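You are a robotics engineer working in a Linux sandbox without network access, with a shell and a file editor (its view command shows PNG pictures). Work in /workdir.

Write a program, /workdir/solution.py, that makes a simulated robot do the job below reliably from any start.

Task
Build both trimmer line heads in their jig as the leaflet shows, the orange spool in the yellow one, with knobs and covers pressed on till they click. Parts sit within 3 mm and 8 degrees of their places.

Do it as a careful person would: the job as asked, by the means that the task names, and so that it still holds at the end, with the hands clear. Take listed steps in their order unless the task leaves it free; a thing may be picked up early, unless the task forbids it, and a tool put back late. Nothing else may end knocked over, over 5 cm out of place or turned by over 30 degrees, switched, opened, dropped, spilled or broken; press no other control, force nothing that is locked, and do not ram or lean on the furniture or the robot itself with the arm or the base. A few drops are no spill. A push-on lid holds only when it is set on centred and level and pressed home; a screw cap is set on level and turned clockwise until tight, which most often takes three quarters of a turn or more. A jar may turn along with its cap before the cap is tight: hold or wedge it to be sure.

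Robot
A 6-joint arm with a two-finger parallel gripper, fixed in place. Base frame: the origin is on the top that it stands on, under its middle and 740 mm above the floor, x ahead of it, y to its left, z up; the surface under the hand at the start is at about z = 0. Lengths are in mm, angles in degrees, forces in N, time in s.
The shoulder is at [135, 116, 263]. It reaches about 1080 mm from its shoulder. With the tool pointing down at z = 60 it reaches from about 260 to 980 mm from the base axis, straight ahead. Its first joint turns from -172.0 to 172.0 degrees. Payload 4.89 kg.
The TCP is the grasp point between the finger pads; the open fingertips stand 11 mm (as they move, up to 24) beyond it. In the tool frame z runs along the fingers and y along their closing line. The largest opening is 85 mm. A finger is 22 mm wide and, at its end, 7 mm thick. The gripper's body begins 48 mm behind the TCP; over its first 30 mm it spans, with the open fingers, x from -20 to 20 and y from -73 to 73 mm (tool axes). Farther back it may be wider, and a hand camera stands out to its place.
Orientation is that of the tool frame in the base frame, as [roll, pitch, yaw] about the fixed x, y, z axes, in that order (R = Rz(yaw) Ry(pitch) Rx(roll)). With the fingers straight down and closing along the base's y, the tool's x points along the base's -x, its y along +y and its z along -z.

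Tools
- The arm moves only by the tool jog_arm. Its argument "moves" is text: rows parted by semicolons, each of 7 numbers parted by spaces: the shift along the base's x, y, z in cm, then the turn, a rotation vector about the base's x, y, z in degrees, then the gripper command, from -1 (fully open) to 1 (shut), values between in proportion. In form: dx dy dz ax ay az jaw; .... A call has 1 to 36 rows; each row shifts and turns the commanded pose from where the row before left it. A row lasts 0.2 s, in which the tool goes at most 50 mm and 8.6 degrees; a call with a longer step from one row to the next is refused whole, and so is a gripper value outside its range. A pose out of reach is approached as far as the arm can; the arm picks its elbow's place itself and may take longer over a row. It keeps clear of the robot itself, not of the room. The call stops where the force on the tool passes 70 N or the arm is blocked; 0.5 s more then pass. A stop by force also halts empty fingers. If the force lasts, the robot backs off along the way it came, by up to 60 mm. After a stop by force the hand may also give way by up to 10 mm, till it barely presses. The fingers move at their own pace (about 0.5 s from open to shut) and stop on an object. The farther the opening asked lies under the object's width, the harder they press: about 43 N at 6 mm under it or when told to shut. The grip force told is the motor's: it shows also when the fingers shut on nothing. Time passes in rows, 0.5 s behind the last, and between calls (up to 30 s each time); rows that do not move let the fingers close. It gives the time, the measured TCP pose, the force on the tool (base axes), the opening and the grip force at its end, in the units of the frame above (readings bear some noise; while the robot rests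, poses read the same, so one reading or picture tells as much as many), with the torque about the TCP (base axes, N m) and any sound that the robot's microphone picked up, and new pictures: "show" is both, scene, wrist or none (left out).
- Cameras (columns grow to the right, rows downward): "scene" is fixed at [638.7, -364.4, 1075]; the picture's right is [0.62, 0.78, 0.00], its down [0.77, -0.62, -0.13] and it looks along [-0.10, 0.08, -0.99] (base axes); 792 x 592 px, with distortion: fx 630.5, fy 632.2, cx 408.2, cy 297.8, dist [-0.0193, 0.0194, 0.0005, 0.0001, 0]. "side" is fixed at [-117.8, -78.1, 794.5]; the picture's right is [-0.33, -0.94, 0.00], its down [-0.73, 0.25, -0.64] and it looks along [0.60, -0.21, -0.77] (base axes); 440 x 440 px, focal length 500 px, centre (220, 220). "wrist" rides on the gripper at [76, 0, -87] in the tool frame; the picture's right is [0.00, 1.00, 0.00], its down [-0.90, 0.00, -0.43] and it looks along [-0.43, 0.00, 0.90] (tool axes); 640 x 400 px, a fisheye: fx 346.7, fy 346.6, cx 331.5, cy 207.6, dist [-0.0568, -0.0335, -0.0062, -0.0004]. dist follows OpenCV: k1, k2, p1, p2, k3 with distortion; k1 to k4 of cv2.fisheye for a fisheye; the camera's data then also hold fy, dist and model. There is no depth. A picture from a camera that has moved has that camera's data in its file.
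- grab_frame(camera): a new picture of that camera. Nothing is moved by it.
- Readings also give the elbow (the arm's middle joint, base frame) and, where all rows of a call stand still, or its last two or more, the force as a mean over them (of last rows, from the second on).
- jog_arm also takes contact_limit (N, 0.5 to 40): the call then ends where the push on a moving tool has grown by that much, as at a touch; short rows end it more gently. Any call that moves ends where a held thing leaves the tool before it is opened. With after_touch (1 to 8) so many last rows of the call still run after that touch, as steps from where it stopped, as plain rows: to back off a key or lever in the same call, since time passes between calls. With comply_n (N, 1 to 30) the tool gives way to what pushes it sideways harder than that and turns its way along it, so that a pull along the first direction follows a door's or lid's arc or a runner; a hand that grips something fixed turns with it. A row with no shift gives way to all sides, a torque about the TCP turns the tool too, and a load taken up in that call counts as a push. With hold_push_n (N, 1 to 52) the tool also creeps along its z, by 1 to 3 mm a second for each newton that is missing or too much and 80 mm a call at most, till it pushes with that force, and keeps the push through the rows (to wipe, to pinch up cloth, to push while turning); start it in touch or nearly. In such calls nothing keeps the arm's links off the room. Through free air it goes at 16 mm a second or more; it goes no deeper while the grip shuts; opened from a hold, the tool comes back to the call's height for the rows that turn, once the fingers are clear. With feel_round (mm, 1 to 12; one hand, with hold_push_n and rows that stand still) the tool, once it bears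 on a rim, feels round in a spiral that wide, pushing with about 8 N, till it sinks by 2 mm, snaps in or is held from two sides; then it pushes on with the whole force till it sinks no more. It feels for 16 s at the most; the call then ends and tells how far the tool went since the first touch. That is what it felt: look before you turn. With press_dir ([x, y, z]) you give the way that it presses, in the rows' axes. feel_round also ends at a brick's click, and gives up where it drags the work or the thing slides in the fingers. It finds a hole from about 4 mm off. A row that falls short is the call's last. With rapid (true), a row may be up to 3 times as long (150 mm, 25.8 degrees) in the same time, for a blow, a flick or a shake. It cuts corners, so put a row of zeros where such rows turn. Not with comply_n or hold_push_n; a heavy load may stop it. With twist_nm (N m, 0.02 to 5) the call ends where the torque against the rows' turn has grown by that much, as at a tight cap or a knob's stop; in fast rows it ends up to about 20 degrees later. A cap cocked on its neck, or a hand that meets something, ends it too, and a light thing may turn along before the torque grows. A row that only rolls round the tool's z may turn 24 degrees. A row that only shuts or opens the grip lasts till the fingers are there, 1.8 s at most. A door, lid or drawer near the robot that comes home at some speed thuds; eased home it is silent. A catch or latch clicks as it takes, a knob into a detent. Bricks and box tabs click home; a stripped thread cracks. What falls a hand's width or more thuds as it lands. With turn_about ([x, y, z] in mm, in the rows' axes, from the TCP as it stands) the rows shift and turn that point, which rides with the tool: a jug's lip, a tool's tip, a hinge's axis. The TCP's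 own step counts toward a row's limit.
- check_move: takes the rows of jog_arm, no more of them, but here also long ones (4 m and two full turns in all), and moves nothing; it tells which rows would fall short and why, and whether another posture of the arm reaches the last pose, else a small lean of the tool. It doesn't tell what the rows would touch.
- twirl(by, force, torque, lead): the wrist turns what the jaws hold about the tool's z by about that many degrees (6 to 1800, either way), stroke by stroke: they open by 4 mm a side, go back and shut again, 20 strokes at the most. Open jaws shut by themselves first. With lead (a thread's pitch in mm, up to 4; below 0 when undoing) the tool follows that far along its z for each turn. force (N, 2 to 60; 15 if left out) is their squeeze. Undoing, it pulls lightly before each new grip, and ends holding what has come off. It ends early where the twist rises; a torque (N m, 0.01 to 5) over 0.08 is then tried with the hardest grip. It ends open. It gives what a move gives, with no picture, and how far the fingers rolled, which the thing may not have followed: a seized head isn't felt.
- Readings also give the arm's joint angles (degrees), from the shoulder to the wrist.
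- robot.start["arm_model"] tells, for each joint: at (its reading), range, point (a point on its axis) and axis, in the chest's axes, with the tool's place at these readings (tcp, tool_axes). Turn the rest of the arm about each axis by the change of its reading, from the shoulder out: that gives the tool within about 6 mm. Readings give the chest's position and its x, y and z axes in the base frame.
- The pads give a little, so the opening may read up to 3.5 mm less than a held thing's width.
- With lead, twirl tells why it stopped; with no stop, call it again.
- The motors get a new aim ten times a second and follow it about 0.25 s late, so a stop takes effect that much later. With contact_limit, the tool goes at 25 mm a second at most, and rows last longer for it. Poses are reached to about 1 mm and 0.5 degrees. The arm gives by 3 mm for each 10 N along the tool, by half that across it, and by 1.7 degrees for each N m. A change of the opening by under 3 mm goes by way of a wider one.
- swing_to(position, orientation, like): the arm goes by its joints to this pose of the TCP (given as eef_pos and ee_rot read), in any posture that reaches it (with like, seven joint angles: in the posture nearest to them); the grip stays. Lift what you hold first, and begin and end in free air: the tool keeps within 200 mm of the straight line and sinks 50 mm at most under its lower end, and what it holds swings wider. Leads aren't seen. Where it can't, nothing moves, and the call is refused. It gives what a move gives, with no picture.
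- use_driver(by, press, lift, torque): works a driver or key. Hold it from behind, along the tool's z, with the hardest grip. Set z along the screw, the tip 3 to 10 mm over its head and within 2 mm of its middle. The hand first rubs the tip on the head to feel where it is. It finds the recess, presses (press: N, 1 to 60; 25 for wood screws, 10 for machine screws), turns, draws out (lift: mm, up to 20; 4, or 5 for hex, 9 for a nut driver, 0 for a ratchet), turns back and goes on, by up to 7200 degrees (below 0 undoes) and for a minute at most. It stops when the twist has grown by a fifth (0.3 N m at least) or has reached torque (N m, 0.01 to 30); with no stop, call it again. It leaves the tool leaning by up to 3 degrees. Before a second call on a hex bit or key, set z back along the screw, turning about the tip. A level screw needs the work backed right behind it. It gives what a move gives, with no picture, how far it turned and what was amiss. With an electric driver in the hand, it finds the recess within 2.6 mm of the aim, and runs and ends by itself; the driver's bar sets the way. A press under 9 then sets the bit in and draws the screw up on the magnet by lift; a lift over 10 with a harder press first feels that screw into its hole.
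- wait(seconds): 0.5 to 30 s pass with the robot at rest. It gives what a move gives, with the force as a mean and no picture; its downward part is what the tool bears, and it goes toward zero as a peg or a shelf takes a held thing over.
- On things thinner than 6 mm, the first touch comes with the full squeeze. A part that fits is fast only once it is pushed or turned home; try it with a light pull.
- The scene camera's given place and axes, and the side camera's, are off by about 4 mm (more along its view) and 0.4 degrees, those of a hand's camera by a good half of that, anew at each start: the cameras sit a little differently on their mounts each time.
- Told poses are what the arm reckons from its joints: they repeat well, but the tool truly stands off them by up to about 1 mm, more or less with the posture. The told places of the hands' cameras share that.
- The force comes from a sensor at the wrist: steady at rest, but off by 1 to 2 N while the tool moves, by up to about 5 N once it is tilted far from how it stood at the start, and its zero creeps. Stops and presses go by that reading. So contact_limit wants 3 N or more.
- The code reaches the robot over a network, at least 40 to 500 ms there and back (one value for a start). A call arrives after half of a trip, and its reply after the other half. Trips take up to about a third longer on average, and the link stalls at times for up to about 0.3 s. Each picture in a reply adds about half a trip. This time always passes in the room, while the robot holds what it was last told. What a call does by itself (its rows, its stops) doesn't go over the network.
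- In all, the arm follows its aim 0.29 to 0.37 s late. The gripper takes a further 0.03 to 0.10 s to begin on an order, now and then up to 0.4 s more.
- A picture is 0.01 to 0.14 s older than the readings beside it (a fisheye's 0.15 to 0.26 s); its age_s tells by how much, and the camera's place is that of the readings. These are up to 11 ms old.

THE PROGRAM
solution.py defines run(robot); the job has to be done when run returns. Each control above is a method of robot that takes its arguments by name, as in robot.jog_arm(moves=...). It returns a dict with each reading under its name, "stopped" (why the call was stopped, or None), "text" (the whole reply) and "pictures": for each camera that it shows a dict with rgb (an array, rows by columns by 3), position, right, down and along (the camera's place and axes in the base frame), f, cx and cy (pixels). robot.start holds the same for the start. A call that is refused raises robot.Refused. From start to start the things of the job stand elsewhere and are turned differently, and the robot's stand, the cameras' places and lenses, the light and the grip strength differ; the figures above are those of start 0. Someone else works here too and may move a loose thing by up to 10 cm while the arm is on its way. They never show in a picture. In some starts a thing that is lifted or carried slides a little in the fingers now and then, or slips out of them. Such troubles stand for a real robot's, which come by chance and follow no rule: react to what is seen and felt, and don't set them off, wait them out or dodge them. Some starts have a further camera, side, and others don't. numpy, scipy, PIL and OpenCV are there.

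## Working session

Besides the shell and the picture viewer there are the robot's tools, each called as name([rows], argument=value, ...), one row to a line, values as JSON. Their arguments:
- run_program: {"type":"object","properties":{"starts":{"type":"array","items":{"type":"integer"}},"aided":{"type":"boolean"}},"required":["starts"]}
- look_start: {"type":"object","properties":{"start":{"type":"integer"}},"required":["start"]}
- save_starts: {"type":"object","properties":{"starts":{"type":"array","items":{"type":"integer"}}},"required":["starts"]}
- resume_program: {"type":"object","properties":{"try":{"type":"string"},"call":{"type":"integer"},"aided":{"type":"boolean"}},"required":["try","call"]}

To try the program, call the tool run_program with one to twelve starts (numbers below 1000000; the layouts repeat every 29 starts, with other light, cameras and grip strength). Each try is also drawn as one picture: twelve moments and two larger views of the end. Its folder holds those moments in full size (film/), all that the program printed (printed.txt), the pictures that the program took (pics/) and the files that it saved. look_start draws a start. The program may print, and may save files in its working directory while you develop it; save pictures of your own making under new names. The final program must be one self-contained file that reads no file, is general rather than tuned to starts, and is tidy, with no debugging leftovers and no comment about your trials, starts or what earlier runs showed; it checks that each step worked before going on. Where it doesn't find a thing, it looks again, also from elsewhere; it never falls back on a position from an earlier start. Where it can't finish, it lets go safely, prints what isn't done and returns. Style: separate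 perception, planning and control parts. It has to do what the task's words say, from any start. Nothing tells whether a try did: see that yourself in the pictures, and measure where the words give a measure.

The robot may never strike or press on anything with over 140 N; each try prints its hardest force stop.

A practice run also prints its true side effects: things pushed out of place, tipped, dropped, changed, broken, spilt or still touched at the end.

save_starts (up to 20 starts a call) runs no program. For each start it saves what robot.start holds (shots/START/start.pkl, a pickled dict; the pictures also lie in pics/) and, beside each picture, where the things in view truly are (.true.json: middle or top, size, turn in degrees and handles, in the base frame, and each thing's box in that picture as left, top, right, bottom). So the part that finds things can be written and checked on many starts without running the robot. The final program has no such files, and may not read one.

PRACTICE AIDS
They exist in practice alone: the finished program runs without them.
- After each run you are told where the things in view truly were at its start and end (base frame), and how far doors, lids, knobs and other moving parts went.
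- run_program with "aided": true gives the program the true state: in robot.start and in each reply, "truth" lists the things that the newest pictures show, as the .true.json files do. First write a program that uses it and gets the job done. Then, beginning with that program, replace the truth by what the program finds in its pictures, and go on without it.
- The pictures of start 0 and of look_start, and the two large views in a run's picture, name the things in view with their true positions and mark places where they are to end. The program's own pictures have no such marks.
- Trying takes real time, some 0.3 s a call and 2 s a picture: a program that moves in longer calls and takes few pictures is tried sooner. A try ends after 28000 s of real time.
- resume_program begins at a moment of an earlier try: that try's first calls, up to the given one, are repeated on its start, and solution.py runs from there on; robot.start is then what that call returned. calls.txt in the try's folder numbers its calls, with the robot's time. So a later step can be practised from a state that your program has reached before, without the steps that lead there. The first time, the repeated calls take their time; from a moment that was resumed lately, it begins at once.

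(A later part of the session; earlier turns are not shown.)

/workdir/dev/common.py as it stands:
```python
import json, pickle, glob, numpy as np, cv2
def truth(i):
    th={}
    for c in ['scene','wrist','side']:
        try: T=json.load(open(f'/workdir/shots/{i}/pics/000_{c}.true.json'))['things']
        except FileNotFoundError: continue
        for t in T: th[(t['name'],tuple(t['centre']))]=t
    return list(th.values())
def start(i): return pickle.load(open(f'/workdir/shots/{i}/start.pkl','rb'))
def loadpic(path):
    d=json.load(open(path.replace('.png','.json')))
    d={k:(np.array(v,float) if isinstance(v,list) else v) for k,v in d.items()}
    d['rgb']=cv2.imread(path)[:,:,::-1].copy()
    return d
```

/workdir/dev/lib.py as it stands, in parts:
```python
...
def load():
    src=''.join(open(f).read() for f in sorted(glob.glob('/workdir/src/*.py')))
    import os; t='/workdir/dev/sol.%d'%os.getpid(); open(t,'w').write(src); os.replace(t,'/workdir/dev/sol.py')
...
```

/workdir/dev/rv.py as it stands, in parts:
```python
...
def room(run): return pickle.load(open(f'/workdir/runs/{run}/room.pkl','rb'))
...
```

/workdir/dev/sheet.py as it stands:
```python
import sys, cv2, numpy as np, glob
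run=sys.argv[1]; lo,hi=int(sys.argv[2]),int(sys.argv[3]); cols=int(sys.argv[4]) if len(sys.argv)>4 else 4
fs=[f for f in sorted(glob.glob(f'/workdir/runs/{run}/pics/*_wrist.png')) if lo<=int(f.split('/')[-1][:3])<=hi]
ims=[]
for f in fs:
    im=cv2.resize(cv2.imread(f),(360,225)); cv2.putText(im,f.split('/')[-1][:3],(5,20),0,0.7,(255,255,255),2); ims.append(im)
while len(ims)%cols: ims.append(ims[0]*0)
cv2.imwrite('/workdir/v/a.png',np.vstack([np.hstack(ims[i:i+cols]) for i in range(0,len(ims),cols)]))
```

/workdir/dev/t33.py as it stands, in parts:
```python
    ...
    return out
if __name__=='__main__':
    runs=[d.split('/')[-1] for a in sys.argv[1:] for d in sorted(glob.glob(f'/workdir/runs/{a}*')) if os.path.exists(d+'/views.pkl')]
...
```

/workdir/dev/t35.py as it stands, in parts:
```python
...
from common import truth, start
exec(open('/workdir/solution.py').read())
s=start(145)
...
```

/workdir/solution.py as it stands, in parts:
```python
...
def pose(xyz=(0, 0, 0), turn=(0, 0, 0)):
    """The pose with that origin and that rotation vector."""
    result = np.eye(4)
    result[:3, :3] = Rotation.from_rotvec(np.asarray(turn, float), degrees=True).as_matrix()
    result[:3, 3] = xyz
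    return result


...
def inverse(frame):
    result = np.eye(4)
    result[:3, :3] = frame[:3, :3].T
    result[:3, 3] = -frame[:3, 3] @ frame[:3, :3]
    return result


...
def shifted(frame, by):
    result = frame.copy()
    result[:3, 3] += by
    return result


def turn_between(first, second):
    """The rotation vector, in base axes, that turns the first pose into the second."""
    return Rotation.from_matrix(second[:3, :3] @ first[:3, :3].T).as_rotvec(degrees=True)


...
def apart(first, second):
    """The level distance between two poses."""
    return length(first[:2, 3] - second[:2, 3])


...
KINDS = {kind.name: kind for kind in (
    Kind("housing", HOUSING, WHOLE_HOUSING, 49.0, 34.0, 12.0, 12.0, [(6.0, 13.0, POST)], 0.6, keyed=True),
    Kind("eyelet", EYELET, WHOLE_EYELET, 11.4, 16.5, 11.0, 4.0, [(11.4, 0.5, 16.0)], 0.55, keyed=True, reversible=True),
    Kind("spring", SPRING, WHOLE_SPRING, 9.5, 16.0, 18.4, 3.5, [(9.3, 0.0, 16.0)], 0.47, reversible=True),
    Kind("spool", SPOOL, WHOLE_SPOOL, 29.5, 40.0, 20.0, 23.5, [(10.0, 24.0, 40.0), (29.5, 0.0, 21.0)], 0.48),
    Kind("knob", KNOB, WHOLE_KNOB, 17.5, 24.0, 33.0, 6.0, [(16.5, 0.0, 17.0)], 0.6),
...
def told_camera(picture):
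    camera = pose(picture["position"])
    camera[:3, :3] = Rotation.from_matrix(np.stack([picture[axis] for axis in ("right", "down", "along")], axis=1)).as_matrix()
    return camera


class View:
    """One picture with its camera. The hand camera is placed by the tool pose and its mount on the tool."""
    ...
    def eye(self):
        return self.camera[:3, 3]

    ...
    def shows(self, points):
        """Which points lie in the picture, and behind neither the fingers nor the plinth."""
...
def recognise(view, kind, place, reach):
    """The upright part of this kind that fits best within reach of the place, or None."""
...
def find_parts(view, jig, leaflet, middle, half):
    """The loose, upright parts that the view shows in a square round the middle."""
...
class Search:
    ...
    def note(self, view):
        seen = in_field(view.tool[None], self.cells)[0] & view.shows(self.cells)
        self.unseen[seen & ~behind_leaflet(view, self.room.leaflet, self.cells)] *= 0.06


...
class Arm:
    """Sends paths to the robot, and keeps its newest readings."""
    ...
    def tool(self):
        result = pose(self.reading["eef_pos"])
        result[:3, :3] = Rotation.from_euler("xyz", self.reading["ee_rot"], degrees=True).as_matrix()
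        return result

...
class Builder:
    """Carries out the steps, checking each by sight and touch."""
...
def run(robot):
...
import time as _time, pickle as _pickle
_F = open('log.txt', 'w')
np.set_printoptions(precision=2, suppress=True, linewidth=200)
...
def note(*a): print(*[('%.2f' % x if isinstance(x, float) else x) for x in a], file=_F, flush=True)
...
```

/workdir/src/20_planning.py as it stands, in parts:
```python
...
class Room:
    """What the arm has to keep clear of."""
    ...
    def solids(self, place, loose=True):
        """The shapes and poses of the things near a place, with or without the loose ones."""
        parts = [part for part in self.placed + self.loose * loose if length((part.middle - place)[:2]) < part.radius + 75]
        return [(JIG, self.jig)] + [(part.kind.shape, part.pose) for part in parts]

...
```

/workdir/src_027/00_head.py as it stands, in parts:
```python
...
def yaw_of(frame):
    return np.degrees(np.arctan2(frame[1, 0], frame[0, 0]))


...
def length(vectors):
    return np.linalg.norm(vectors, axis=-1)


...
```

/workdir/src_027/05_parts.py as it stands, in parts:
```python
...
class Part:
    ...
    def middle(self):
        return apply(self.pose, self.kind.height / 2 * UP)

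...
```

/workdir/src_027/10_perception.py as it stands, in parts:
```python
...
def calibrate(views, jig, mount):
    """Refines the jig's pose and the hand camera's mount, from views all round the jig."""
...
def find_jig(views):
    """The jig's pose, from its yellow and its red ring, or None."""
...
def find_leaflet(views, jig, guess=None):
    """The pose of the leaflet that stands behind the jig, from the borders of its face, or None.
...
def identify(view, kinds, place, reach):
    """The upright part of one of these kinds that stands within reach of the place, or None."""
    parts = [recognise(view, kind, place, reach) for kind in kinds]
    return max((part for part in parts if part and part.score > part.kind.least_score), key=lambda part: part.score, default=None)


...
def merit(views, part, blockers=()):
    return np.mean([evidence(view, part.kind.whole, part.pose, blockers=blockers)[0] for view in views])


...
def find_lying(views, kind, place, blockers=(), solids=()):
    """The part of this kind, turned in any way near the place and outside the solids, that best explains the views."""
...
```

View /workdir/v/a.png

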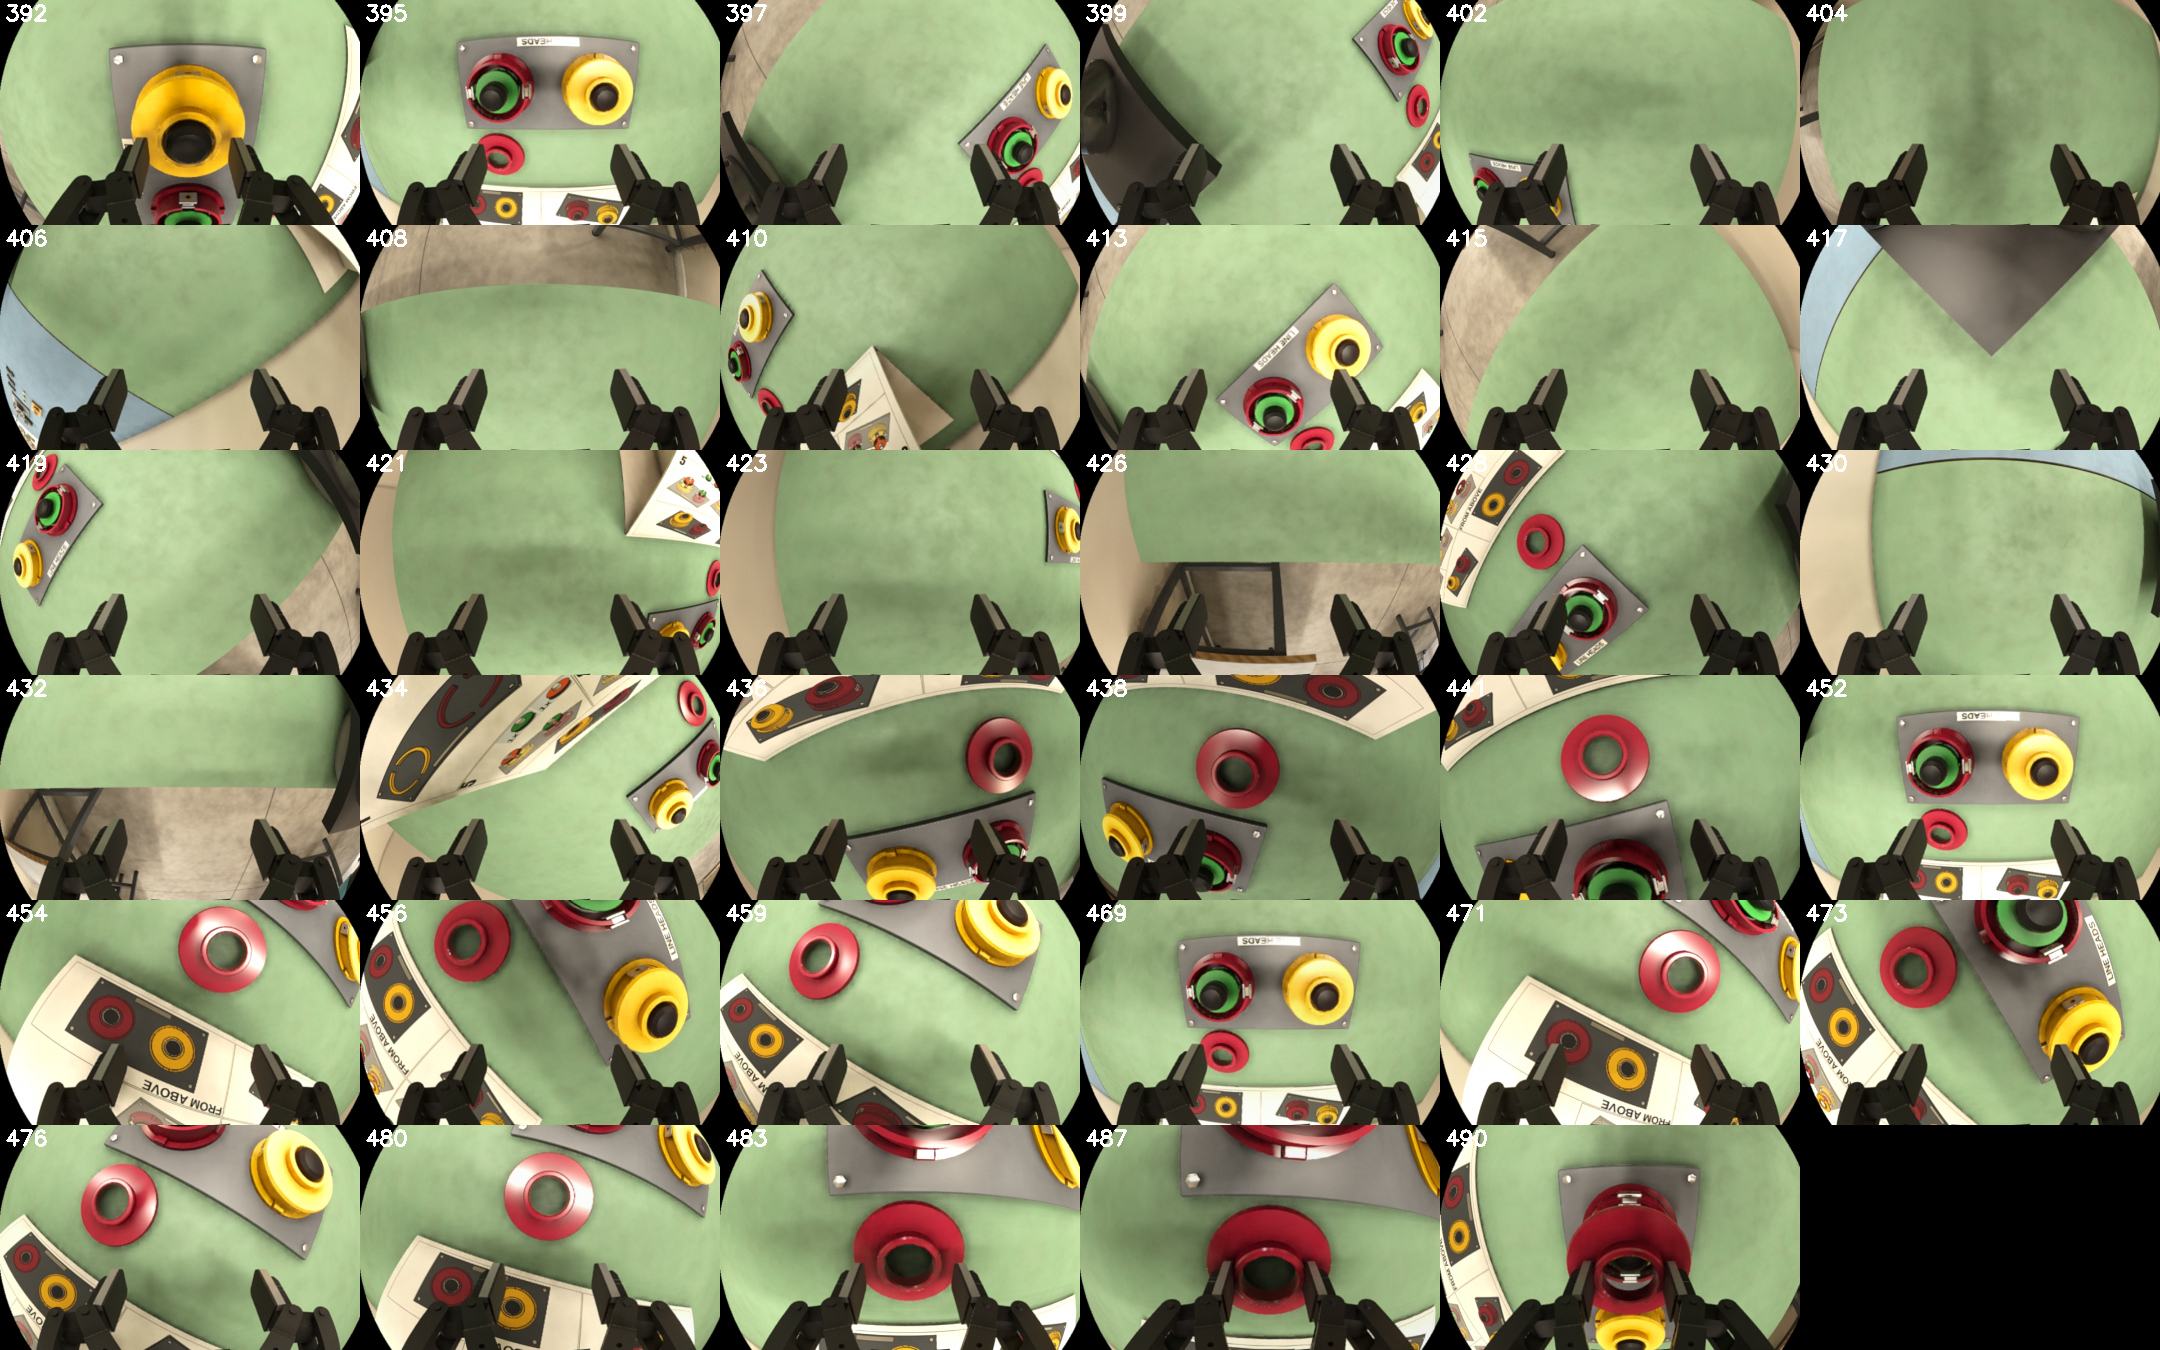

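```bash
cd /workdir/dev; cat runs 2>/dev/null; cat ../runs/028_start146/pics/428_wrist.json; echo; grep -n "red cover" ../runs/030_start146/log.txt | cut -c1-150 | head; grep -n "^jig" ../runs/030_start146/log.txt; cat > t36.py <<'E'
import pickle, sys, numpy as np, glob, json
from common import loadpic, start
exec(open('/workdir/solution.py').read().replace("open('log.txt', 'w')","open('/dev/null','w')"))
s=start(145)
jig,lf,mount=pickle.load(open('/workdir/runs/030_start146/room.pkl','rb'))
p0=loadpic('/workdir/runs/028_start146/pics/000_wrist.png')
p1=pickle.load(open('/workdir/runs/030_start146/views.pkl','rb'))
f=sorted(glob.glob('/workdir/runs/030_start146/pics/*_wrist.png'))[1]
told=inverse(p1[1])@told_camera(loadpic(f))
def view(n):
    p=loadpic(f'/workdir/runs/028_start146/pics/{n:03d}_wrist.png')
    return View(p,told_camera(p)@inverse(told),85,mount)
if __name__=='__main__':
  for n in [int(x.split('/')[-1][:3]) for x in sorted(glob.glob('/workdir/runs/028_start146/pics/*_wrist.png'))[1:14]]+[395,399,428,436,438,441,454,456,459,471,473,476,480]:
    v=view(n); c=np.array([464,-429,0.])
    if not v.shows(c[None])[0]: continue
    r=recognise(v,KINDS['cover'],c,12)
    print(n, v.tool[2,3].round(), r and (r.colour,r.pose[:3,3].round(1),round(r.score,2)), [(str(p),round(p.score,2)) for p in find_parts(v,jig,lf,v.eye,1.2*v.eye[2]) if apart(p.pose,pose(c))<30])
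E
python3 t36.py
```

```text
{"position": [353.9, -335.1, 287.2], "right": [-0.7083, 0.7059, -0.0006], "down": [0.6936, 0.6962, 0.1849], "along": [0.131, 0.1305, -0.9828], "f": 346.7, "cx": 331.5, "cy": 207.6, "fy": 346.6, "dist": [-0.0568, -0.0335, -0.0062, -0.0004], "model": "fisheye", "age_s": 0.198}
21:  stock red cover [ 464.21 -428.21    9.5 ] False 0.82 0.84 []
30:  stock red cover [ 464.65 -427.49    9.5 ] False 0.82 0.81 []
161:  stock red cover [ 464.34 -428.61    9.5 ] False 0.73 0.70 []
204:  stock red cover [ 463.97 -428.26    9.5 ] False 0.73 0.70 []
677:===== red cover of the red head
683:grasp red cover direct
686:above red cover (array([ 464.24, -428.24,    0.  ]), np.float64(0.003007573903424846), 0.7662962176067754) []
687:  stock red cover [ 464.22 -428.26    9.5 ] False 0.77 0.57 []
688:  stock red cover [ 464.24 -428.24    9.5 ] False 0.77 0.57 []
690:grasp red cover direct
19:jig [ 549.82 -299.55   -0.  ] -0.02 mount [ 75.78  -1.49 -89.27] leaflet [  -8.3 -208.9    0. ] -179.96
3 170.0 ('red', array([ 464.3, -428.1,   -0. ]), 0.82) [('red cover', 0.82)]
13 48.0 ('red', array([ 464.1, -428. ,   -0. ]), 0.69) [('red cover', 0.69)]
21 170.0 ('red', array([ 464.6, -424.9,   -0. ]), 0.82) [('red cover', 0.82)]
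27 184.0 ('red', array([ 462.2, -426.7,   -0. ]), 0.72) [('red cover', 0.72)]
395 185.0 ('red', array([ 462.4, -426.8,   -0. ]), 0.72) [('red cover', 0.72)]
399 185.0 ('red', array([ 462.8, -425.2,   -0. ]), 0.68) [('red cover', 0.69)]
428 184.0 ('red', array([ 465.3, -427.7,   -0. ]), 0.81) [('red cover', 0.82)]
436 106.0 ('red', array([ 466. , -427.1,    0. ]), 0.78) [('red cover', 0.78)]
438 105.0 ('red', array([ 465.6, -427.1,    0. ]), 0.79) [('red cover', 0.79)]
441 82.0 ('red', array([ 465.4, -426.9,   -0. ]), 0.78) [('red cover', 0.78)]
454 105.0 ('red', array([ 467. , -429.5,   -0. ]), 0.78) [('red cover', 0.78)]
456 106.0 ('red', array([ 468.4, -429.7,   -0. ]), 0.79) [('red cover', 0.79)]
459 81.0 ('red', array([ 468.5, -429.5,   -0. ]), 0.78) [('red cover', 0.78)]
471 106.0 ('red', array([ 470.2, -422.8,    0. ]), 0.78) [('red cover', 0.78)]
473 104.0 ('red', array([ 471.8, -423. ,   -0. ]), 0.77) [('red cover', 0.78)]
476 82.0 ('red', array([ 472. , -423.1,    0. ]), 0.77) [('red cover', 0.77)]
480 94.0 ('red', array([ 471. , -422.7,   -0. ]), 0.77) [('red cover', 0.77)]
```

```bash
cd /workdir; python3 dev/sheet.py 028_start146 335 392 6; ls runs/028_start146/pics | grep scene.png
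```

```text
000_scene.png
313_scene.png
```

View /workdir/v/a.png

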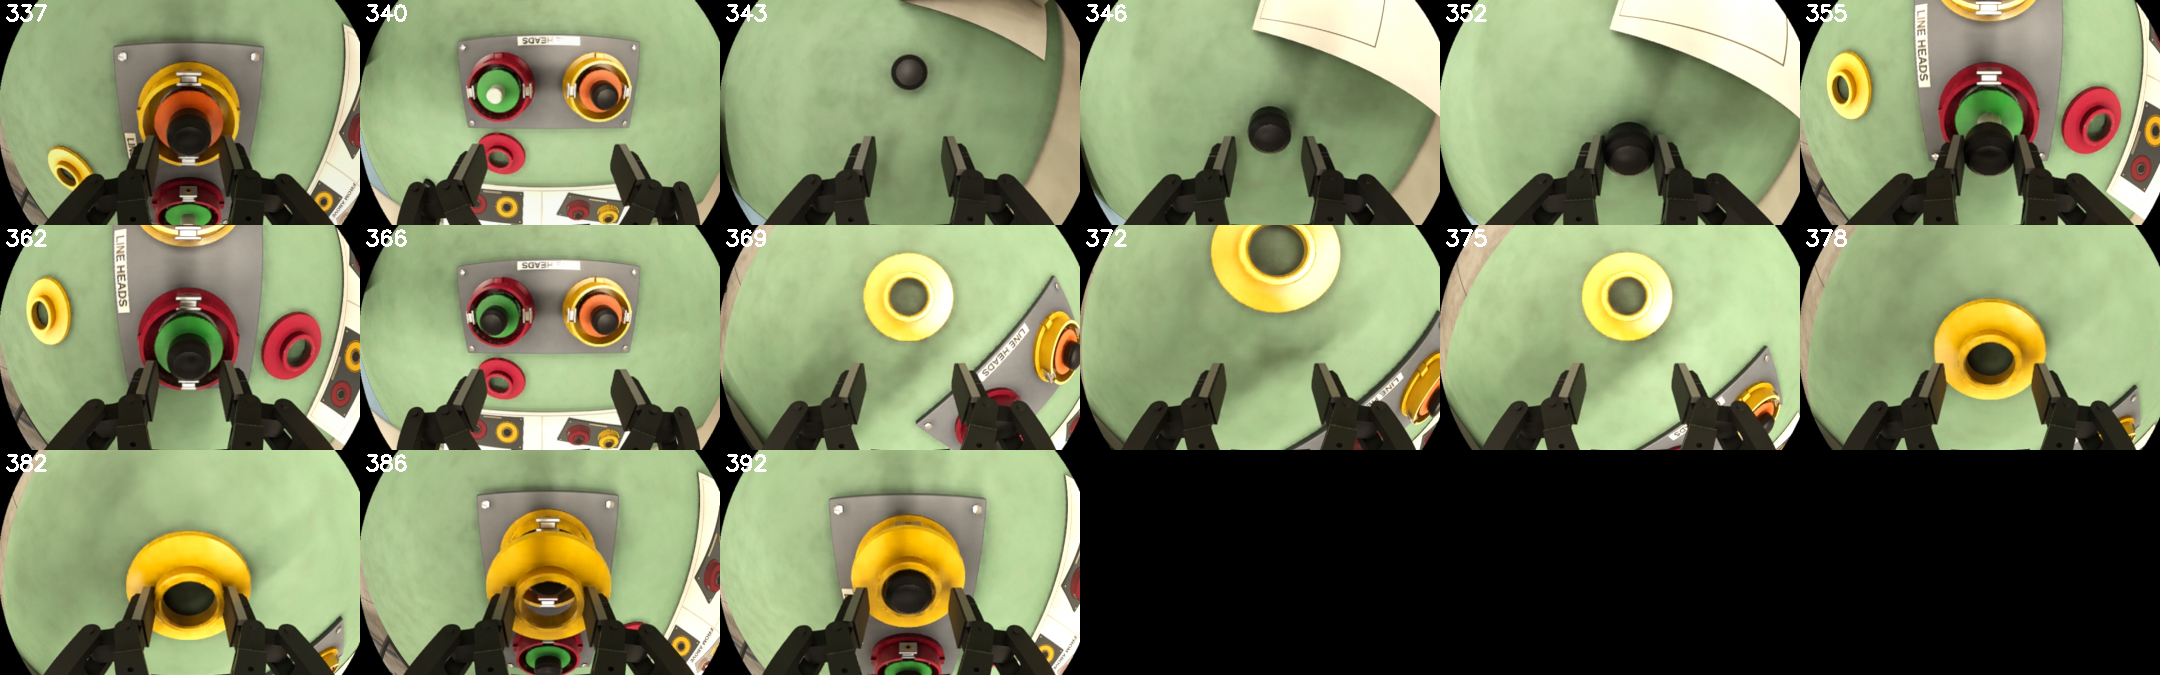

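```bash
cd /workdir/dev; cat > t37.py <<'E'
from t36 import *
D='/workdir/runs/028_start146/pics/'
ns=[int(x.split('/')[-1][:3]) for x in sorted(glob.glob(D+'*_wrist.png'))]
def raw(n):
    p=loadpic(D+f'{n:03d}_wrist.png'); return View(p,told_camera(p)@inverse(told),85,told)
vs=[View(loadpic(D+'000_scene.png')),raw(0)]
j=find_jig(vs); l=find_leaflet(vs,j); print(j[:3,3],yaw_of(j),l[:3,3],yaw_of(l),'| 030:',jig[:3,3],lf[:3,3],mount[:3,3])
views=[raw(n) for n in ns[1:10]]; print([v.tool[2,3].round() for v in views])
j=find_jig(views[:1]); j,m=calibrate(views,j,told); l=find_leaflet(views,j,l); print(j[:3,3],yaw_of(j),l[:3,3],yaw_of(l),m[:3,3])
for n in [3,21,27,395,428,436,441]:
    p=loadpic(D+f'{n:03d}_wrist.png'); v=View(p,told_camera(p)@inverse(told),85,m); c=np.array([464,-429,0.])
    r=recognise(v,KINDS['cover'],c,12)
    print(n, r and (r.colour,r.pose[:3,3].round(1),round(r.score,2)), [(str(p),round(p.score,2)) for p in find_parts(v,j,l,v.eye,1.2*v.eye[2]) if apart(p.pose,pose(c))<30])
E
python3 t37.py; python3 sheet.py 028_start146 0 36 6
```

```text
[ 547.75 -305.88    0.  ] -0.11438050551065618 [ 534.33 -515.85    0.  ] 179.88561949448933 | 030: [ 549.82 -299.55   -0.  ] [ 541.47 -508.45    0.  ] [ 75.78  -1.49 -89.27]
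[np.float64(170.0), np.float64(48.0), np.float64(49.0), np.float64(170.0), np.float64(48.0), np.float64(48.0), np.float64(48.0), np.float64(170.0), np.float64(48.0)]
[ 549.85 -298.35   -0.  ] -0.0391862318945036 [ 540.68 -507.86    0.  ] 179.88561949448933 [ 75.65  -0.25 -89.47]
3 ('red', array([ 464.2, -426.6,   -0. ]), 0.82) [('red cover', 0.82)]
21 ('red', array([ 464.5, -426.4,    0. ]), 0.82) [('red cover', 0.82)]
27 ('red', array([ 463.4, -426.6,   -0. ]), 0.72) [('red cover', 0.73)]
395 ('red', array([ 463.7, -426.7,   -0. ]), 0.72) [('red cover', 0.72)]
428 ('red', array([ 464.1, -426.9,   -0. ]), 0.82) [('red cover', 0.82)]
436 ('red', array([ 464.5, -426.4,   -0. ]), 0.79) [('red cover', 0.78)]
441 ('red', array([ 464.1, -426.3,   -0. ]), 0.77) [('red cover', 0.78)]
```

```bash
cd /workdir/dev; cat >> t37.py <<'E'
print('---')
def vw(n,o=85):
    p=loadpic(D+f'{n:03d}_wrist.png'); return View(p,told_camera(p)@inverse(told),o,m)
for n in ns[1:]:
    v=vw(n,45)
    if length(v.eye[:2]-c[:2])>330 or n>435: continue
    r=[(str(p),p.pose[:2,3].round(),round(p.score,2),round(p.grain,2)) for p in find_parts(v,j,l,v.eye,1.2*v.eye[2]) if apart(p.pose,pose(c))<70]
    if r: print(n,v.tool[2,3].round(),r)
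for trio in ((436,438,441),(454,456,459),(471,473,476)):
    views=[vw(n) for n in trio]; k=KINDS['cover']; room=Room(j,l)
    place=recognise(views[0],k,c,12).middle
    b=room.solids(place)
    ly=find_lying(views,k,place,b,b); st=[identify(v,KINDS.values(),place,14) for v in views]
    print(trio, ly and (ly.middle.round(1),round(ly.tilt,1),merit(views,ly,b).round()), [(str(s),s.middle.round(1),merit(views,s,b).round()) for s in st if s])
E
python3 t37.py | sed -n '/---/,$p'
```

```text
---
3 170.0 [('red cover', array([ 464., -427.]), 0.82, np.float64(0.84))]
13 48.0 [('red cover', array([ 464., -427.]), 0.67, np.float64(0.57))]
21 170.0 [('red cover', array([ 464., -426.]), 0.82, np.float64(0.81))]
102 94.0 [('red cover', array([ 464., -427.]), 0.74, np.float64(0.7))]
106 49.0 [('red cover', array([ 464., -427.]), 0.68, np.float64(0.6))]
127 94.0 [('red cover', array([ 463., -427.]), 0.74, np.float64(0.7))]
243 77.0 [('red cover', array([ 464., -427.]), 0.71, np.float64(0.62))]
249 60.0 [('red cover', array([ 464., -427.]), 0.69, np.float64(0.59))]
290 96.0 [('red cover', array([ 464., -427.]), 0.73, np.float64(0.71))]
299 87.0 [('red cover', array([ 464., -427.]), 0.74, np.float64(0.69))]
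355 98.0 [('red cover', array([ 464., -427.]), 0.73, np.float64(0.71))]
362 97.0 [('red cover', array([ 464., -427.]), 0.73, np.float64(0.71))]
399 185.0 [('red cover', array([ 464., -427.]), 0.69, np.float64(1.24))]
428 184.0 [('red cover', array([ 464., -427.]), 0.82, np.float64(0.93))]
434 185.0 [('red cover', array([ 464., -427.]), 0.75, np.float64(1.05))]
(436, 438, 441) (array([ 464.2, -426.7,    9.1]), np.float64(0.2), np.float64(163.0)) [('red cover', array([ 464.5, -426.5,    9.5]), np.float64(161.0)), ('red cover', array([ 464.3, -427.2,    9.5]), np.float64(159.0)), ('red cover', array([ 464.3, -426.8,    9.5]), np.float64(163.0))]
(454, 456, 459) (array([ 468.5, -429.1,    8.3]), np.float64(1.1), np.float64(159.0)) [('red cover', array([ 468.4, -428.9,    9.5]), np.float64(151.0)), ('red cover', array([ 469. , -428.3,    9.5]), np.float64(155.0)), ('red cover', array([ 469.5, -428.7,    9.5]), np.float64(150.0))]
(471, 473, 476) (array([ 472.2, -422.4,    8.6]), np.float64(0.4), np.float64(162.0)) [('red cover', array([ 471.5, -422.2,    9.5]), np.float64(152.0)), ('red cover', array([ 472.4, -421.9,    9.5]), np.float64(158.0)), ('red cover', array([ 472.7, -422.5,    9.5]), np.float64(154.0))]
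```

```bash
cd /workdir/dev; sed -i '/^print(.---.)/,$d' t37.py; cat >> t37.py <<'E'
print('---')
def vw(n,o=85):
    p=loadpic(D+f'{n:03d}_wrist.png'); return View(p,told_camera(p)@inverse(told),o,m)
for n in ns[1:]:
  if n>435: break
  for o in (24,32,60,85):
    v=vw(n,o)
    if length(v.eye[:2]-c[:2])>400 or v.tool[2,3]<70: continue
    r=[(str(p),p.pose[:2,3].round(),round(p.score,2),round(p.grain,2)) for p in find_parts(v,j,l,v.eye,1.2*v.eye[2]) if apart(p.pose,pose(c))<70 and str(p)!='red cover']
    if r: print(n,o,v.tool[2,3].round(),r)
E
python3 t37.py | sed -n '/---/,$p'; python3 sheet.py 028_start146 280 337 6
```

```text
---
```

View /workdir/v/a.png

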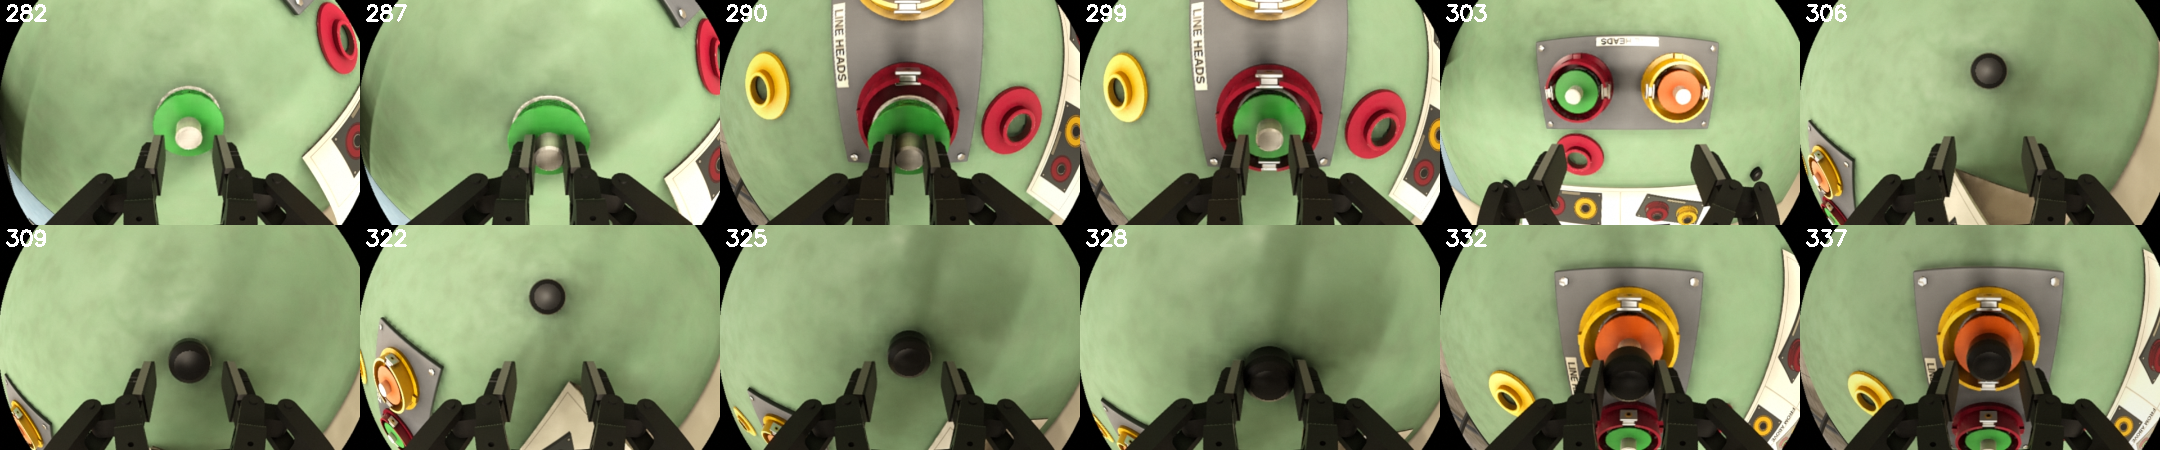

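```bash
cd /workdir/dev; sed -i '/^print(.---.)/,$d' t37.py; cat >> t37.py <<'E'
print('---')
def vw(n,o=85):
    p=loadpic(D+f'{n:03d}_wrist.png'); return View(p,told_camera(p)@inverse(told),o,m)
for k in KINDS.values(): k.least_score-=0.2
for n in ns[1:]:
  if n>435: break
  for o in (24,33,46,85):
    v=vw(n,o)
    if length(v.eye[:2]-c[:2])>450 or v.tool[2,3]<45: continue
    r=[(str(p),p.pose[:2,3].round(),round(p.score,2),round(p.grain,2)) for p in find_parts(v,j,l,v.eye,1.2*v.eye[2]) if apart(p.pose,pose(c))<70 and str(p)!='red cover']
    if r: print(n,o,v.tool[2,3].round(),r)
E
python3 t37.py | sed -n '/---/,$p'; ls ../runs/028_start146/pics | head -5; diff <(cat ../src_027/*.py | grep -v '#dev$') ../runs/028_start146/solution.py
```

```text
---
27 33 184.0 [('eyelet', array([ 423., -400.]), 0.35, np.float64(1.01))]
27 46 184.0 [('eyelet', array([ 419., -405.]), 0.38, np.float64(1.02))]
176 46 184.0 [('eyelet', array([ 421., -405.]), 0.35, np.float64(1.02))]
395 46 185.0 [('eyelet', array([ 421., -404.]), 0.35, np.float64(1.02))]
000_scene.json
000_scene.png
000_side.json
000_side.png
000_wrist.json
1296,1297c1296
<         text = self.robot.check_move(moves=self._rows(poses[0], poses[1:]))["text"]
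<         return "fall short" not in text
---
>         return "fall short" not in self.robot.check_move(moves=self._rows(poses[0], poses[1:]))["text"]
```

```bash
cd /workdir/dev; sed -i "s|^vs=.*|vs=[View(loadpic(D+'000_scene.png')),raw(0),View(loadpic(D+'000_side.png'))]|" t37.py; python3 t37.py
```

```text
[ 550.33 -303.11    0.  ] 0.03768836933673231 [ 537.47 -513.78    0.  ] -179.9623116306633 | 030: [ 549.82 -299.55   -0.  ] [ 541.47 -508.45    0.  ] [ 75.78  -1.49 -89.27]
[np.float64(170.0), np.float64(48.0), np.float64(49.0), np.float64(170.0), np.float64(48.0), np.float64(48.0), np.float64(48.0), np.float64(170.0), np.float64(48.0)]
[ 549.85 -298.35   -0.  ] -0.0391862318945036 [ 541.47 -507.12    0.  ] 179.63768836932974 [ 75.65  -0.25 -89.47]
3 ('red', array([ 464.2, -426.6,   -0. ]), 0.82) [('red cover', 0.82)]
21 ('red', array([ 464.5, -426.4,    0. ]), 0.82) [('red cover', 0.82)]
27 ('red', array([ 463.4, -426.6,   -0. ]), 0.72) [('red cover', 0.73)]
395 ('red', array([ 463.7, -426.7,   -0. ]), 0.72) [('red cover', 0.72)]
428 ('red', array([ 464.1, -426.9,   -0. ]), 0.82) [('red cover', 0.82)]
436 ('red', array([ 464.5, -426.4,   -0. ]), 0.79) [('red cover', 0.78)]
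441 ('red', array([ 464.1, -426.3,   -0. ]), 0.77) [('red cover', 0.78)]
---
27 33 184.0 [('eyelet', array([ 423., -400.]), 0.35, np.float64(1.01))]
27 46 184.0 [('eyelet', array([ 419., -405.]), 0.38, np.float64(1.02))]
176 46 184.0 [('eyelet', array([ 421., -405.]), 0.35, np.float64(1.02))]
395 46 185.0 [('eyelet', array([ 421., -404.]), 0.35, np.float64(1.02))]
```

View /workdir/runs/028_start146/pics/428_wrist.png

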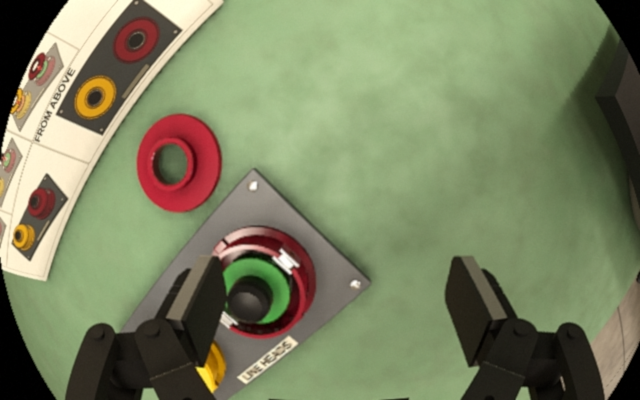

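save_starts(starts=[146])

```text
shots/146: start.pkl, pics/000_scene.true.json, pics/000_wrist.true.json, pics/000_side.true.json
```

```bash
cd /workdir/dev; cat > replay.py <<'E'
# replays a try's pictures to the dev build with an ideal robot
import pickle, sys, os, glob, numpy as np
from common import loadpic
RUN=sys.argv[1]; N=RUN.split('start')[1]
os.makedirs('/tmp/rp',exist_ok=True); os.chdir('/tmp/rp')
for f in glob.glob('*.pkl'): os.remove(f)
exec(open('/workdir/solution.py').read())
D=f'/workdir/runs/{RUN}/pics/'
S=pickle.load(open(f'/workdir/shots/{N}/start.pkl','rb'))
S['pictures']={k:loadpic(D+f'000_{k}.png') for k in S['pictures']}
class Fake:
    class Refused(Exception): pass
    start=S
    def __init__(s):
        s.tool=Arm(s).tool; s.told=Arm(s).mount; s.o=85.; s.files=sorted(glob.glob(D+'*_wrist.png'))[1:]; s.held=False
        s.scenes=sorted(glob.glob(D+'*_scene.png'))[1:]
    def check_move(s,moves): return {'text':'ok'}
    def grab_frame(s,camera): return {'pictures':{camera:loadpic(s.scenes.pop(0))}}
    def jog_arm(s,moves,show=None,contact_limit=None,**k):
        for r in moves.split(';'):
            r=np.array(r.split(),float); t=pose(turn=r[3:6])@shifted(s.tool,-s.tool[:3,3]); s.tool=shifted(t,s.tool[:3,3]+10*r[:3])
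        s.o=max((1-r[6])*42.5,W[0] if r[6]>0.99 else 0); pics={}
        if show:
            c=[loadpic(f) for f in s.files[:3]]; T=[told_camera(p)@inverse(s.told) for p in c]
            d=[length(t[:3,3]-s.tool[:3,3])+length(turn_between(t,s.tool))+3*i for i,t in enumerate(T)]; i=int(np.argmin(d))
            note('PIC',s.files[i][-13:],round(d[i],1)); 
            if d[i]>25: print('diverged at',s.files[i][-13:],round(d[i]),s.tool[:3,3].round(),T[i][:3,3].round())
            pics={'wrist':c[i]}; s.tool=T[i]; s.files=s.files[i+1:]
        return dict(clock=0,eef_pos=list(s.tool[:3,3].round(1)),ee_rot=list(Rotation.from_matrix(s.tool[:3,:3]).as_euler('xyz',degrees=True).round(2)),opening=s.o,grasp_force=0,force=0,stopped=None,pictures=pics,heard='snap')
W=[0]
_take=Builder.take
def take(self,part): W[0]=part.kind.grip_width; _take(self,part)
Builder.take=take
_co=Builder.carry_out
def co(self,step): print(step,[(str(p),p.middle[:2].round().tolist(),round(p.grain,2)) for p in self.room.loose if p.kind.radius>40 or length(p.middle[:2]-(464,-427))<80],self.scout.dropped,flush=True); _co(self,step)
Builder.carry_out=co
run(Fake())
E
sleep 5; timeout 500 python3 replay.py 028_start146 2>&1 | sed 's/np.float64//g' | cut -c1-220 | tail -40
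```

```text
diverged at 156_wrist.png 351 [ 710. -138.  185.] [ 850. -398.   50.]
diverged at 163_wrist.png 369 [ 230. -218.  185.] [ 520. -300.   83.]
diverged at 179_wrist.png 132 [ 230. -458.  185.] [ 229. -377.  185.]
diverged at 185_wrist.png 366 [ 390. -138.  185.] [ 162. -347.   49.]
diverged at 192_wrist.png 619 [ 950. -218.  185.] [ 441. -299.   83.]
diverged at 208_wrist.png 200 [ 790. -538.  185.] [ 735. -456.   94.]
diverged at 212_wrist.png 321 [ 790. -138.  185.] [ 720. -402.   49.]
diverged at 218_wrist.png 457 [ 310. -138.  185.] [ 617. -299.   76.]
diverged at 225_wrist.png 414 [ 870. -458.  185.] [ 618. -299.   60.]
diverged at 228_wrist.png 343 [630. -58. 185.] [ 549. -298.  186.]
diverged at 232_wrist.png 487 [ 150. -538.  185.] [ 418. -285.   94.]
diverged at 235_wrist.png 203 [ 390. -138.  185.] [ 368. -256.   49.]
diverged at 243_wrist.png 644 [ 950. -138.  185.] [ 483. -300.   77.]
diverged at 255_wrist.png 378 [ 950. -298.  185.] [ 733. -320.   94.]
diverged at 259_wrist.png 399 [630.  22. 185.] [ 773. -280.   72.]
diverged at 266_wrist.png 538 [310. -58. 185.] [ 618. -297.   96.]
diverged at 279_wrist.png 160 [ 150. -458.  185.] [ 230. -407.   94.]
diverged at 282_wrist.png 286 [ 150. -538.  185.] [ 271. -367.   72.]
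diverged at 290_wrist.png 567 [ 870. -458.  185.] [ 483. -298.   96.]
diverged at 303_wrist.png 526 [950.  22. 185.] [ 549. -299.  184.]
diverged at 322_wrist.png 630 [390. -58. 185.] [ 765. -468.   94.]
diverged at 325_wrist.png 256 [ 950. -298.  185.] [ 814. -440.   56.]
diverged at 332_wrist.png 532 [ 150. -218.  185.] [ 619. -297.   98.]
diverged at 343_wrist.png 209 [ 310. -538.  185.] [ 201. -551.   94.]
diverged at 346_wrist.png 243 [  70. -538.  185.] [ 255. -536.   56.]
diverged at 355_wrist.png 545 [790.  22. 185.] [ 483. -297.   98.]
diverged at 366_wrist.png 353 [ 790. -538.  185.] [ 548. -299.  185.]
diverged at 369_wrist.png 349 [310.  22. 185.] [ 474. -156.   94.]
diverged at 378_wrist.png 490 [950. -58. 185.] [577. -66.  49.]
diverged at 382_wrist.png 322 [790.  22. 185.] [578. -66.  30.]
diverged at 395_wrist.png 341 [ 310. -138.  185.] [ 549. -298.  185.]
diverged at 399_wrist.png 392 [ 150. -458.  185.] [ 229. -217.  185.]
diverged at 404_wrist.png 218 [ 950. -218.  185.] [ 950. -297.  185.]
diverged at 410_wrist.png 165 [ 870. -458.  185.] [ 788. -538.  184.]
diverged at 413_wrist.png 160 [550. -58. 185.] [ 549. -218.  185.]
diverged at 417_wrist.png 513 [ 230. -538.  185.] [ 148. -218.  185.]
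diverged at 423_wrist.png 218 [950. -58. 185.] [ 951. -219.  185.]
Stopped: no housing was found that the hand can take.
diverged at 428_wrist.png 209 [ 550. -298.  185.] [ 391. -300.  184.]
Not done: yellow housing of the yellow head; red housing of the red head; eyelet of the yellow head; eyelet of the yellow head; eyelet of the red head; eyelet of the red head; spring of the yellow head; spring of the red
```

```bash
cd /tmp/rp; grep -v "^   >\|settle" log.txt | cut -c1-150 | sed 's/np.float64//g' | head -44
```

```text
PIC 003_wrist.png 0.60
PIC 006_wrist.png 2.50
PIC 008_wrist.png 2.20
PIC 011_wrist.png 1.50
PIC 013_wrist.png 0.90
PIC 018_wrist.png 5.60
PIC 023_wrist.png 95.10
PIC 027_wrist.png 200.60
PIC 030_wrist.png 201.50
jig [ 549.83 -298.3    -0.  ] 0.01 mount [ 75.55  -0.49 -89.29] leaflet [  -8.39 -208.81    0.  ] -179.96
  stock yellow cover [ 515.3  -117.29    9.5 ] False 0.75 0.92 []
  stock red cover [ 464.53 -426.47    9.5 ] False 0.82 0.84 []
  stock spring [ 720.67 -401.71    8.  ] False 0.51 1.01 []
  stock eyelet [ 605.05 -440.91    8.25] False 0.63 0.90 []
  stock yellow housing [ 680.51 -134.14   17.  ] False 0.81 1.02 []
  stock yellow cover [ 514.72 -116.88    9.5 ] False 0.72 1.02 []
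  stock orange spool [ 773.83 -280.04   20.  ] False 0.78 0.96 []
  stock spring [ 721.12 -402.07    8.  ] False 0.60 0.87 []
  stock eyelet [ 605.06 -441.32    8.25] False 0.83 0.80 []
  stock red housing [ 374.85 -153.18   17.  ] False 0.65 0.96 []
  stock orange spool [ 773.51 -279.92   20.  ] False 0.79 1.03 []
  stock green spool [ 271.34 -368.25   20.  ] False 0.75 1.20 []
  stock spring [ 368.72 -256.37    8.  ] False 0.62 0.95 []
===== yellow housing of the yellow head
PIC 045_wrist.png 144.70
overlook []
   direct gaps [  59.   59.   59.   62.   67.   72.   73.   73.   73.   70.   65. -100. -100.   59.   59.   62.   67.   72.   73.   73.   73.   70.   
grasp yellow housing direct
PIC 056_wrist.png 144.40
above None None []
PIC 060_wrist.png 177.60
above None None []
  stock red housing [ 375.26 -153.21   17.  ] False 0.66 0.96 []
  stock orange spool [ 773.8  -280.15   20.  ] False 0.78 1.04 []
  stock green spool [ 271.64 -368.27   20.  ] False 0.75 1.20 []
  stock spring [ 368.99 -256.29    8.  ] False 0.62 0.95 []
TROUBLE the yellow housing is not where it was seen
===== yellow housing of the yellow head
PIC 063_wrist.png 284.50
  stock red housing [ 372.82 -149.26   17.  ] False 0.79 0.57 []
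  stock yellow cover [ 515.58 -118.19    9.5 ] False 0.73 0.71 []
  stray [ 429.36 -199.78   41.25] 19.50 False False
PIC 079_wrist.png 324.30
  stock spring [ 369.04 -256.4     8.  ] False 0.75 0.56 []
```

```bash
cd /workdir/dev; python3 - <<'E'
s=open('replay.py').read()
s=s.replace("s.files[:3]","s.files[:6]").replace("+3*i for","+1.0*i for").replace("s.files=s.files[i+1:]","s.files=s.files[i+1:] if len(s.files)<NF-9 else s.files[:i]+s.files[i+1:]").replace("W=[0]","W=[0]; NF=len(glob.glob(D+'*_wrist.png'))")
s=s.replace("if d[i]>25: print(","if d[i]>40: print(")
open('replay.py','w').write(s)
E
timeout 550 python3 replay.py 028_start146 2>&1 | sed 's/np.float64//g' | cut -c1-220 | head -40
```

```text
yellow housing of the yellow head [('yellow housing', [681.0, -134.0], (1.02)), ('red housing', [373.0, -148.0], (1.04)), ('yellow cover', [516.0, -117.0], (1.0)), ('red cover', [464.0, -426.0], (0.81))] set()
red housing of the red head [('red housing', [373.0, -148.0], (1.04)), ('red cover', [464.0, -426.0], (0.81)), ('yellow cover', [515.0, -118.0], (0.74))] set()
Trying again with the red housing of the red head: the red housing does not sit in the fingers as it did.
diverged at 099_wrist.png 188 [ 645. -187.   94.] [ 548. -299.  185.]
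diverged at 113_wrist.png 147 [ 607. -195.   93.] [ 656. -299.   82.]
Trying again with the red housing of the red head: the red housing is not where it was seen.
diverged at 120_wrist.png 250 [ 710. -138.  185.] [ 656. -298.   70.]
diverged at 124_wrist.png 241 [ 710. -138.  185.] [ 549. -298.  184.]
diverged at 147_wrist.png 214 [ 710. -298.  185.] [ 548. -299.  186.]
diverged at 163_wrist.png 297 [ 310. -378.  185.] [ 520. -300.   83.]
diverged at 176_wrist.png 176 [ 550. -138.  185.] [ 549. -298.  185.]
diverged at 192_wrist.png 491 [ 870. -299.  185.] [ 441. -299.   83.]
diverged at 202_wrist.png 267 [ 310. -298.  185.] [ 443. -299.   70.]
diverged at 205_wrist.png 275 [ 710. -138.  185.] [ 548. -298.  186.]
diverged at 208_wrist.png 217 [ 870. -378.  185.] [ 735. -456.   94.]
diverged at 218_wrist.png 264 [ 710. -138.  185.] [ 617. -299.   76.]
diverged at 235_wrist.png 222 [ 230. -298.  185.] [ 368. -256.   49.]
diverged at 240_wrist.png 308 [ 230. -458.  185.] [ 368. -257.   28.]
diverged at 252_wrist.png 305 [ 310. -138.  185.] [ 549. -298.  185.]
diverged at 259_wrist.png 297 [ 870. -138.  185.] [ 773. -280.   72.]
diverged at 263_wrist.png 337 [ 870. -458.  185.] [ 773. -279.   48.]
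diverged at 279_wrist.png 263 [ 150. -378.  185.] [ 230. -407.   94.]
diverged at 290_wrist.png 167 [ 383. -400.   94.] [ 483. -298.   96.]
diverged at 299_wrist.png 220 [ 351. -416.   65.] [ 483. -297.   88.]
Trying again with the red housing of the red head: the red housing is not where it was seen.
diverged at 303_wrist.png 224 [ 390. -378.  185.] [ 549. -299.  184.]
diverged at 332_wrist.png 286 [ 470. -378.  185.] [ 619. -297.   98.]
diverged at 340_wrist.png 241 [ 390. -458.  185.] [ 548. -298.  185.]
diverged at 366_wrist.png 192 [ 390. -378.  185.] [ 548. -299.  185.]
diverged at 369_wrist.png 517 [ 310. -538.  185.] [ 474. -156.   94.]
diverged at 375_wrist.png 309 [ 790. -138.  185.] [ 541. -109.   94.]
diverged at 386_wrist.png 358 [ 950. -299.  185.] [ 618. -298.  108.]
diverged at 404_wrist.png 340 [ 790. -539.  185.] [ 950. -297.  185.]
diverged at 417_wrist.png 233 [310. -58. 185.] [ 148. -218.  185.]
diverged at 430_wrist.png 212 [ 150. -458.  185.] [  70. -539.  185.]
diverged at 438_wrist.png 296 [ 390. -538.  185.] [ 430. -426.  105.]
diverged at 452_wrist.png 537 [790.  22. 185.] [ 548. -297.  185.]
diverged at 469_wrist.png 370 [390.  22. 185.] [ 549. -298.  185.]
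diverged at 473_wrist.png 525 [870. -59. 185.] [ 545. -378.  105.]
diverged at 476_wrist.png 384 [ 870. -459.  185.] [ 571. -445.   82.]
```

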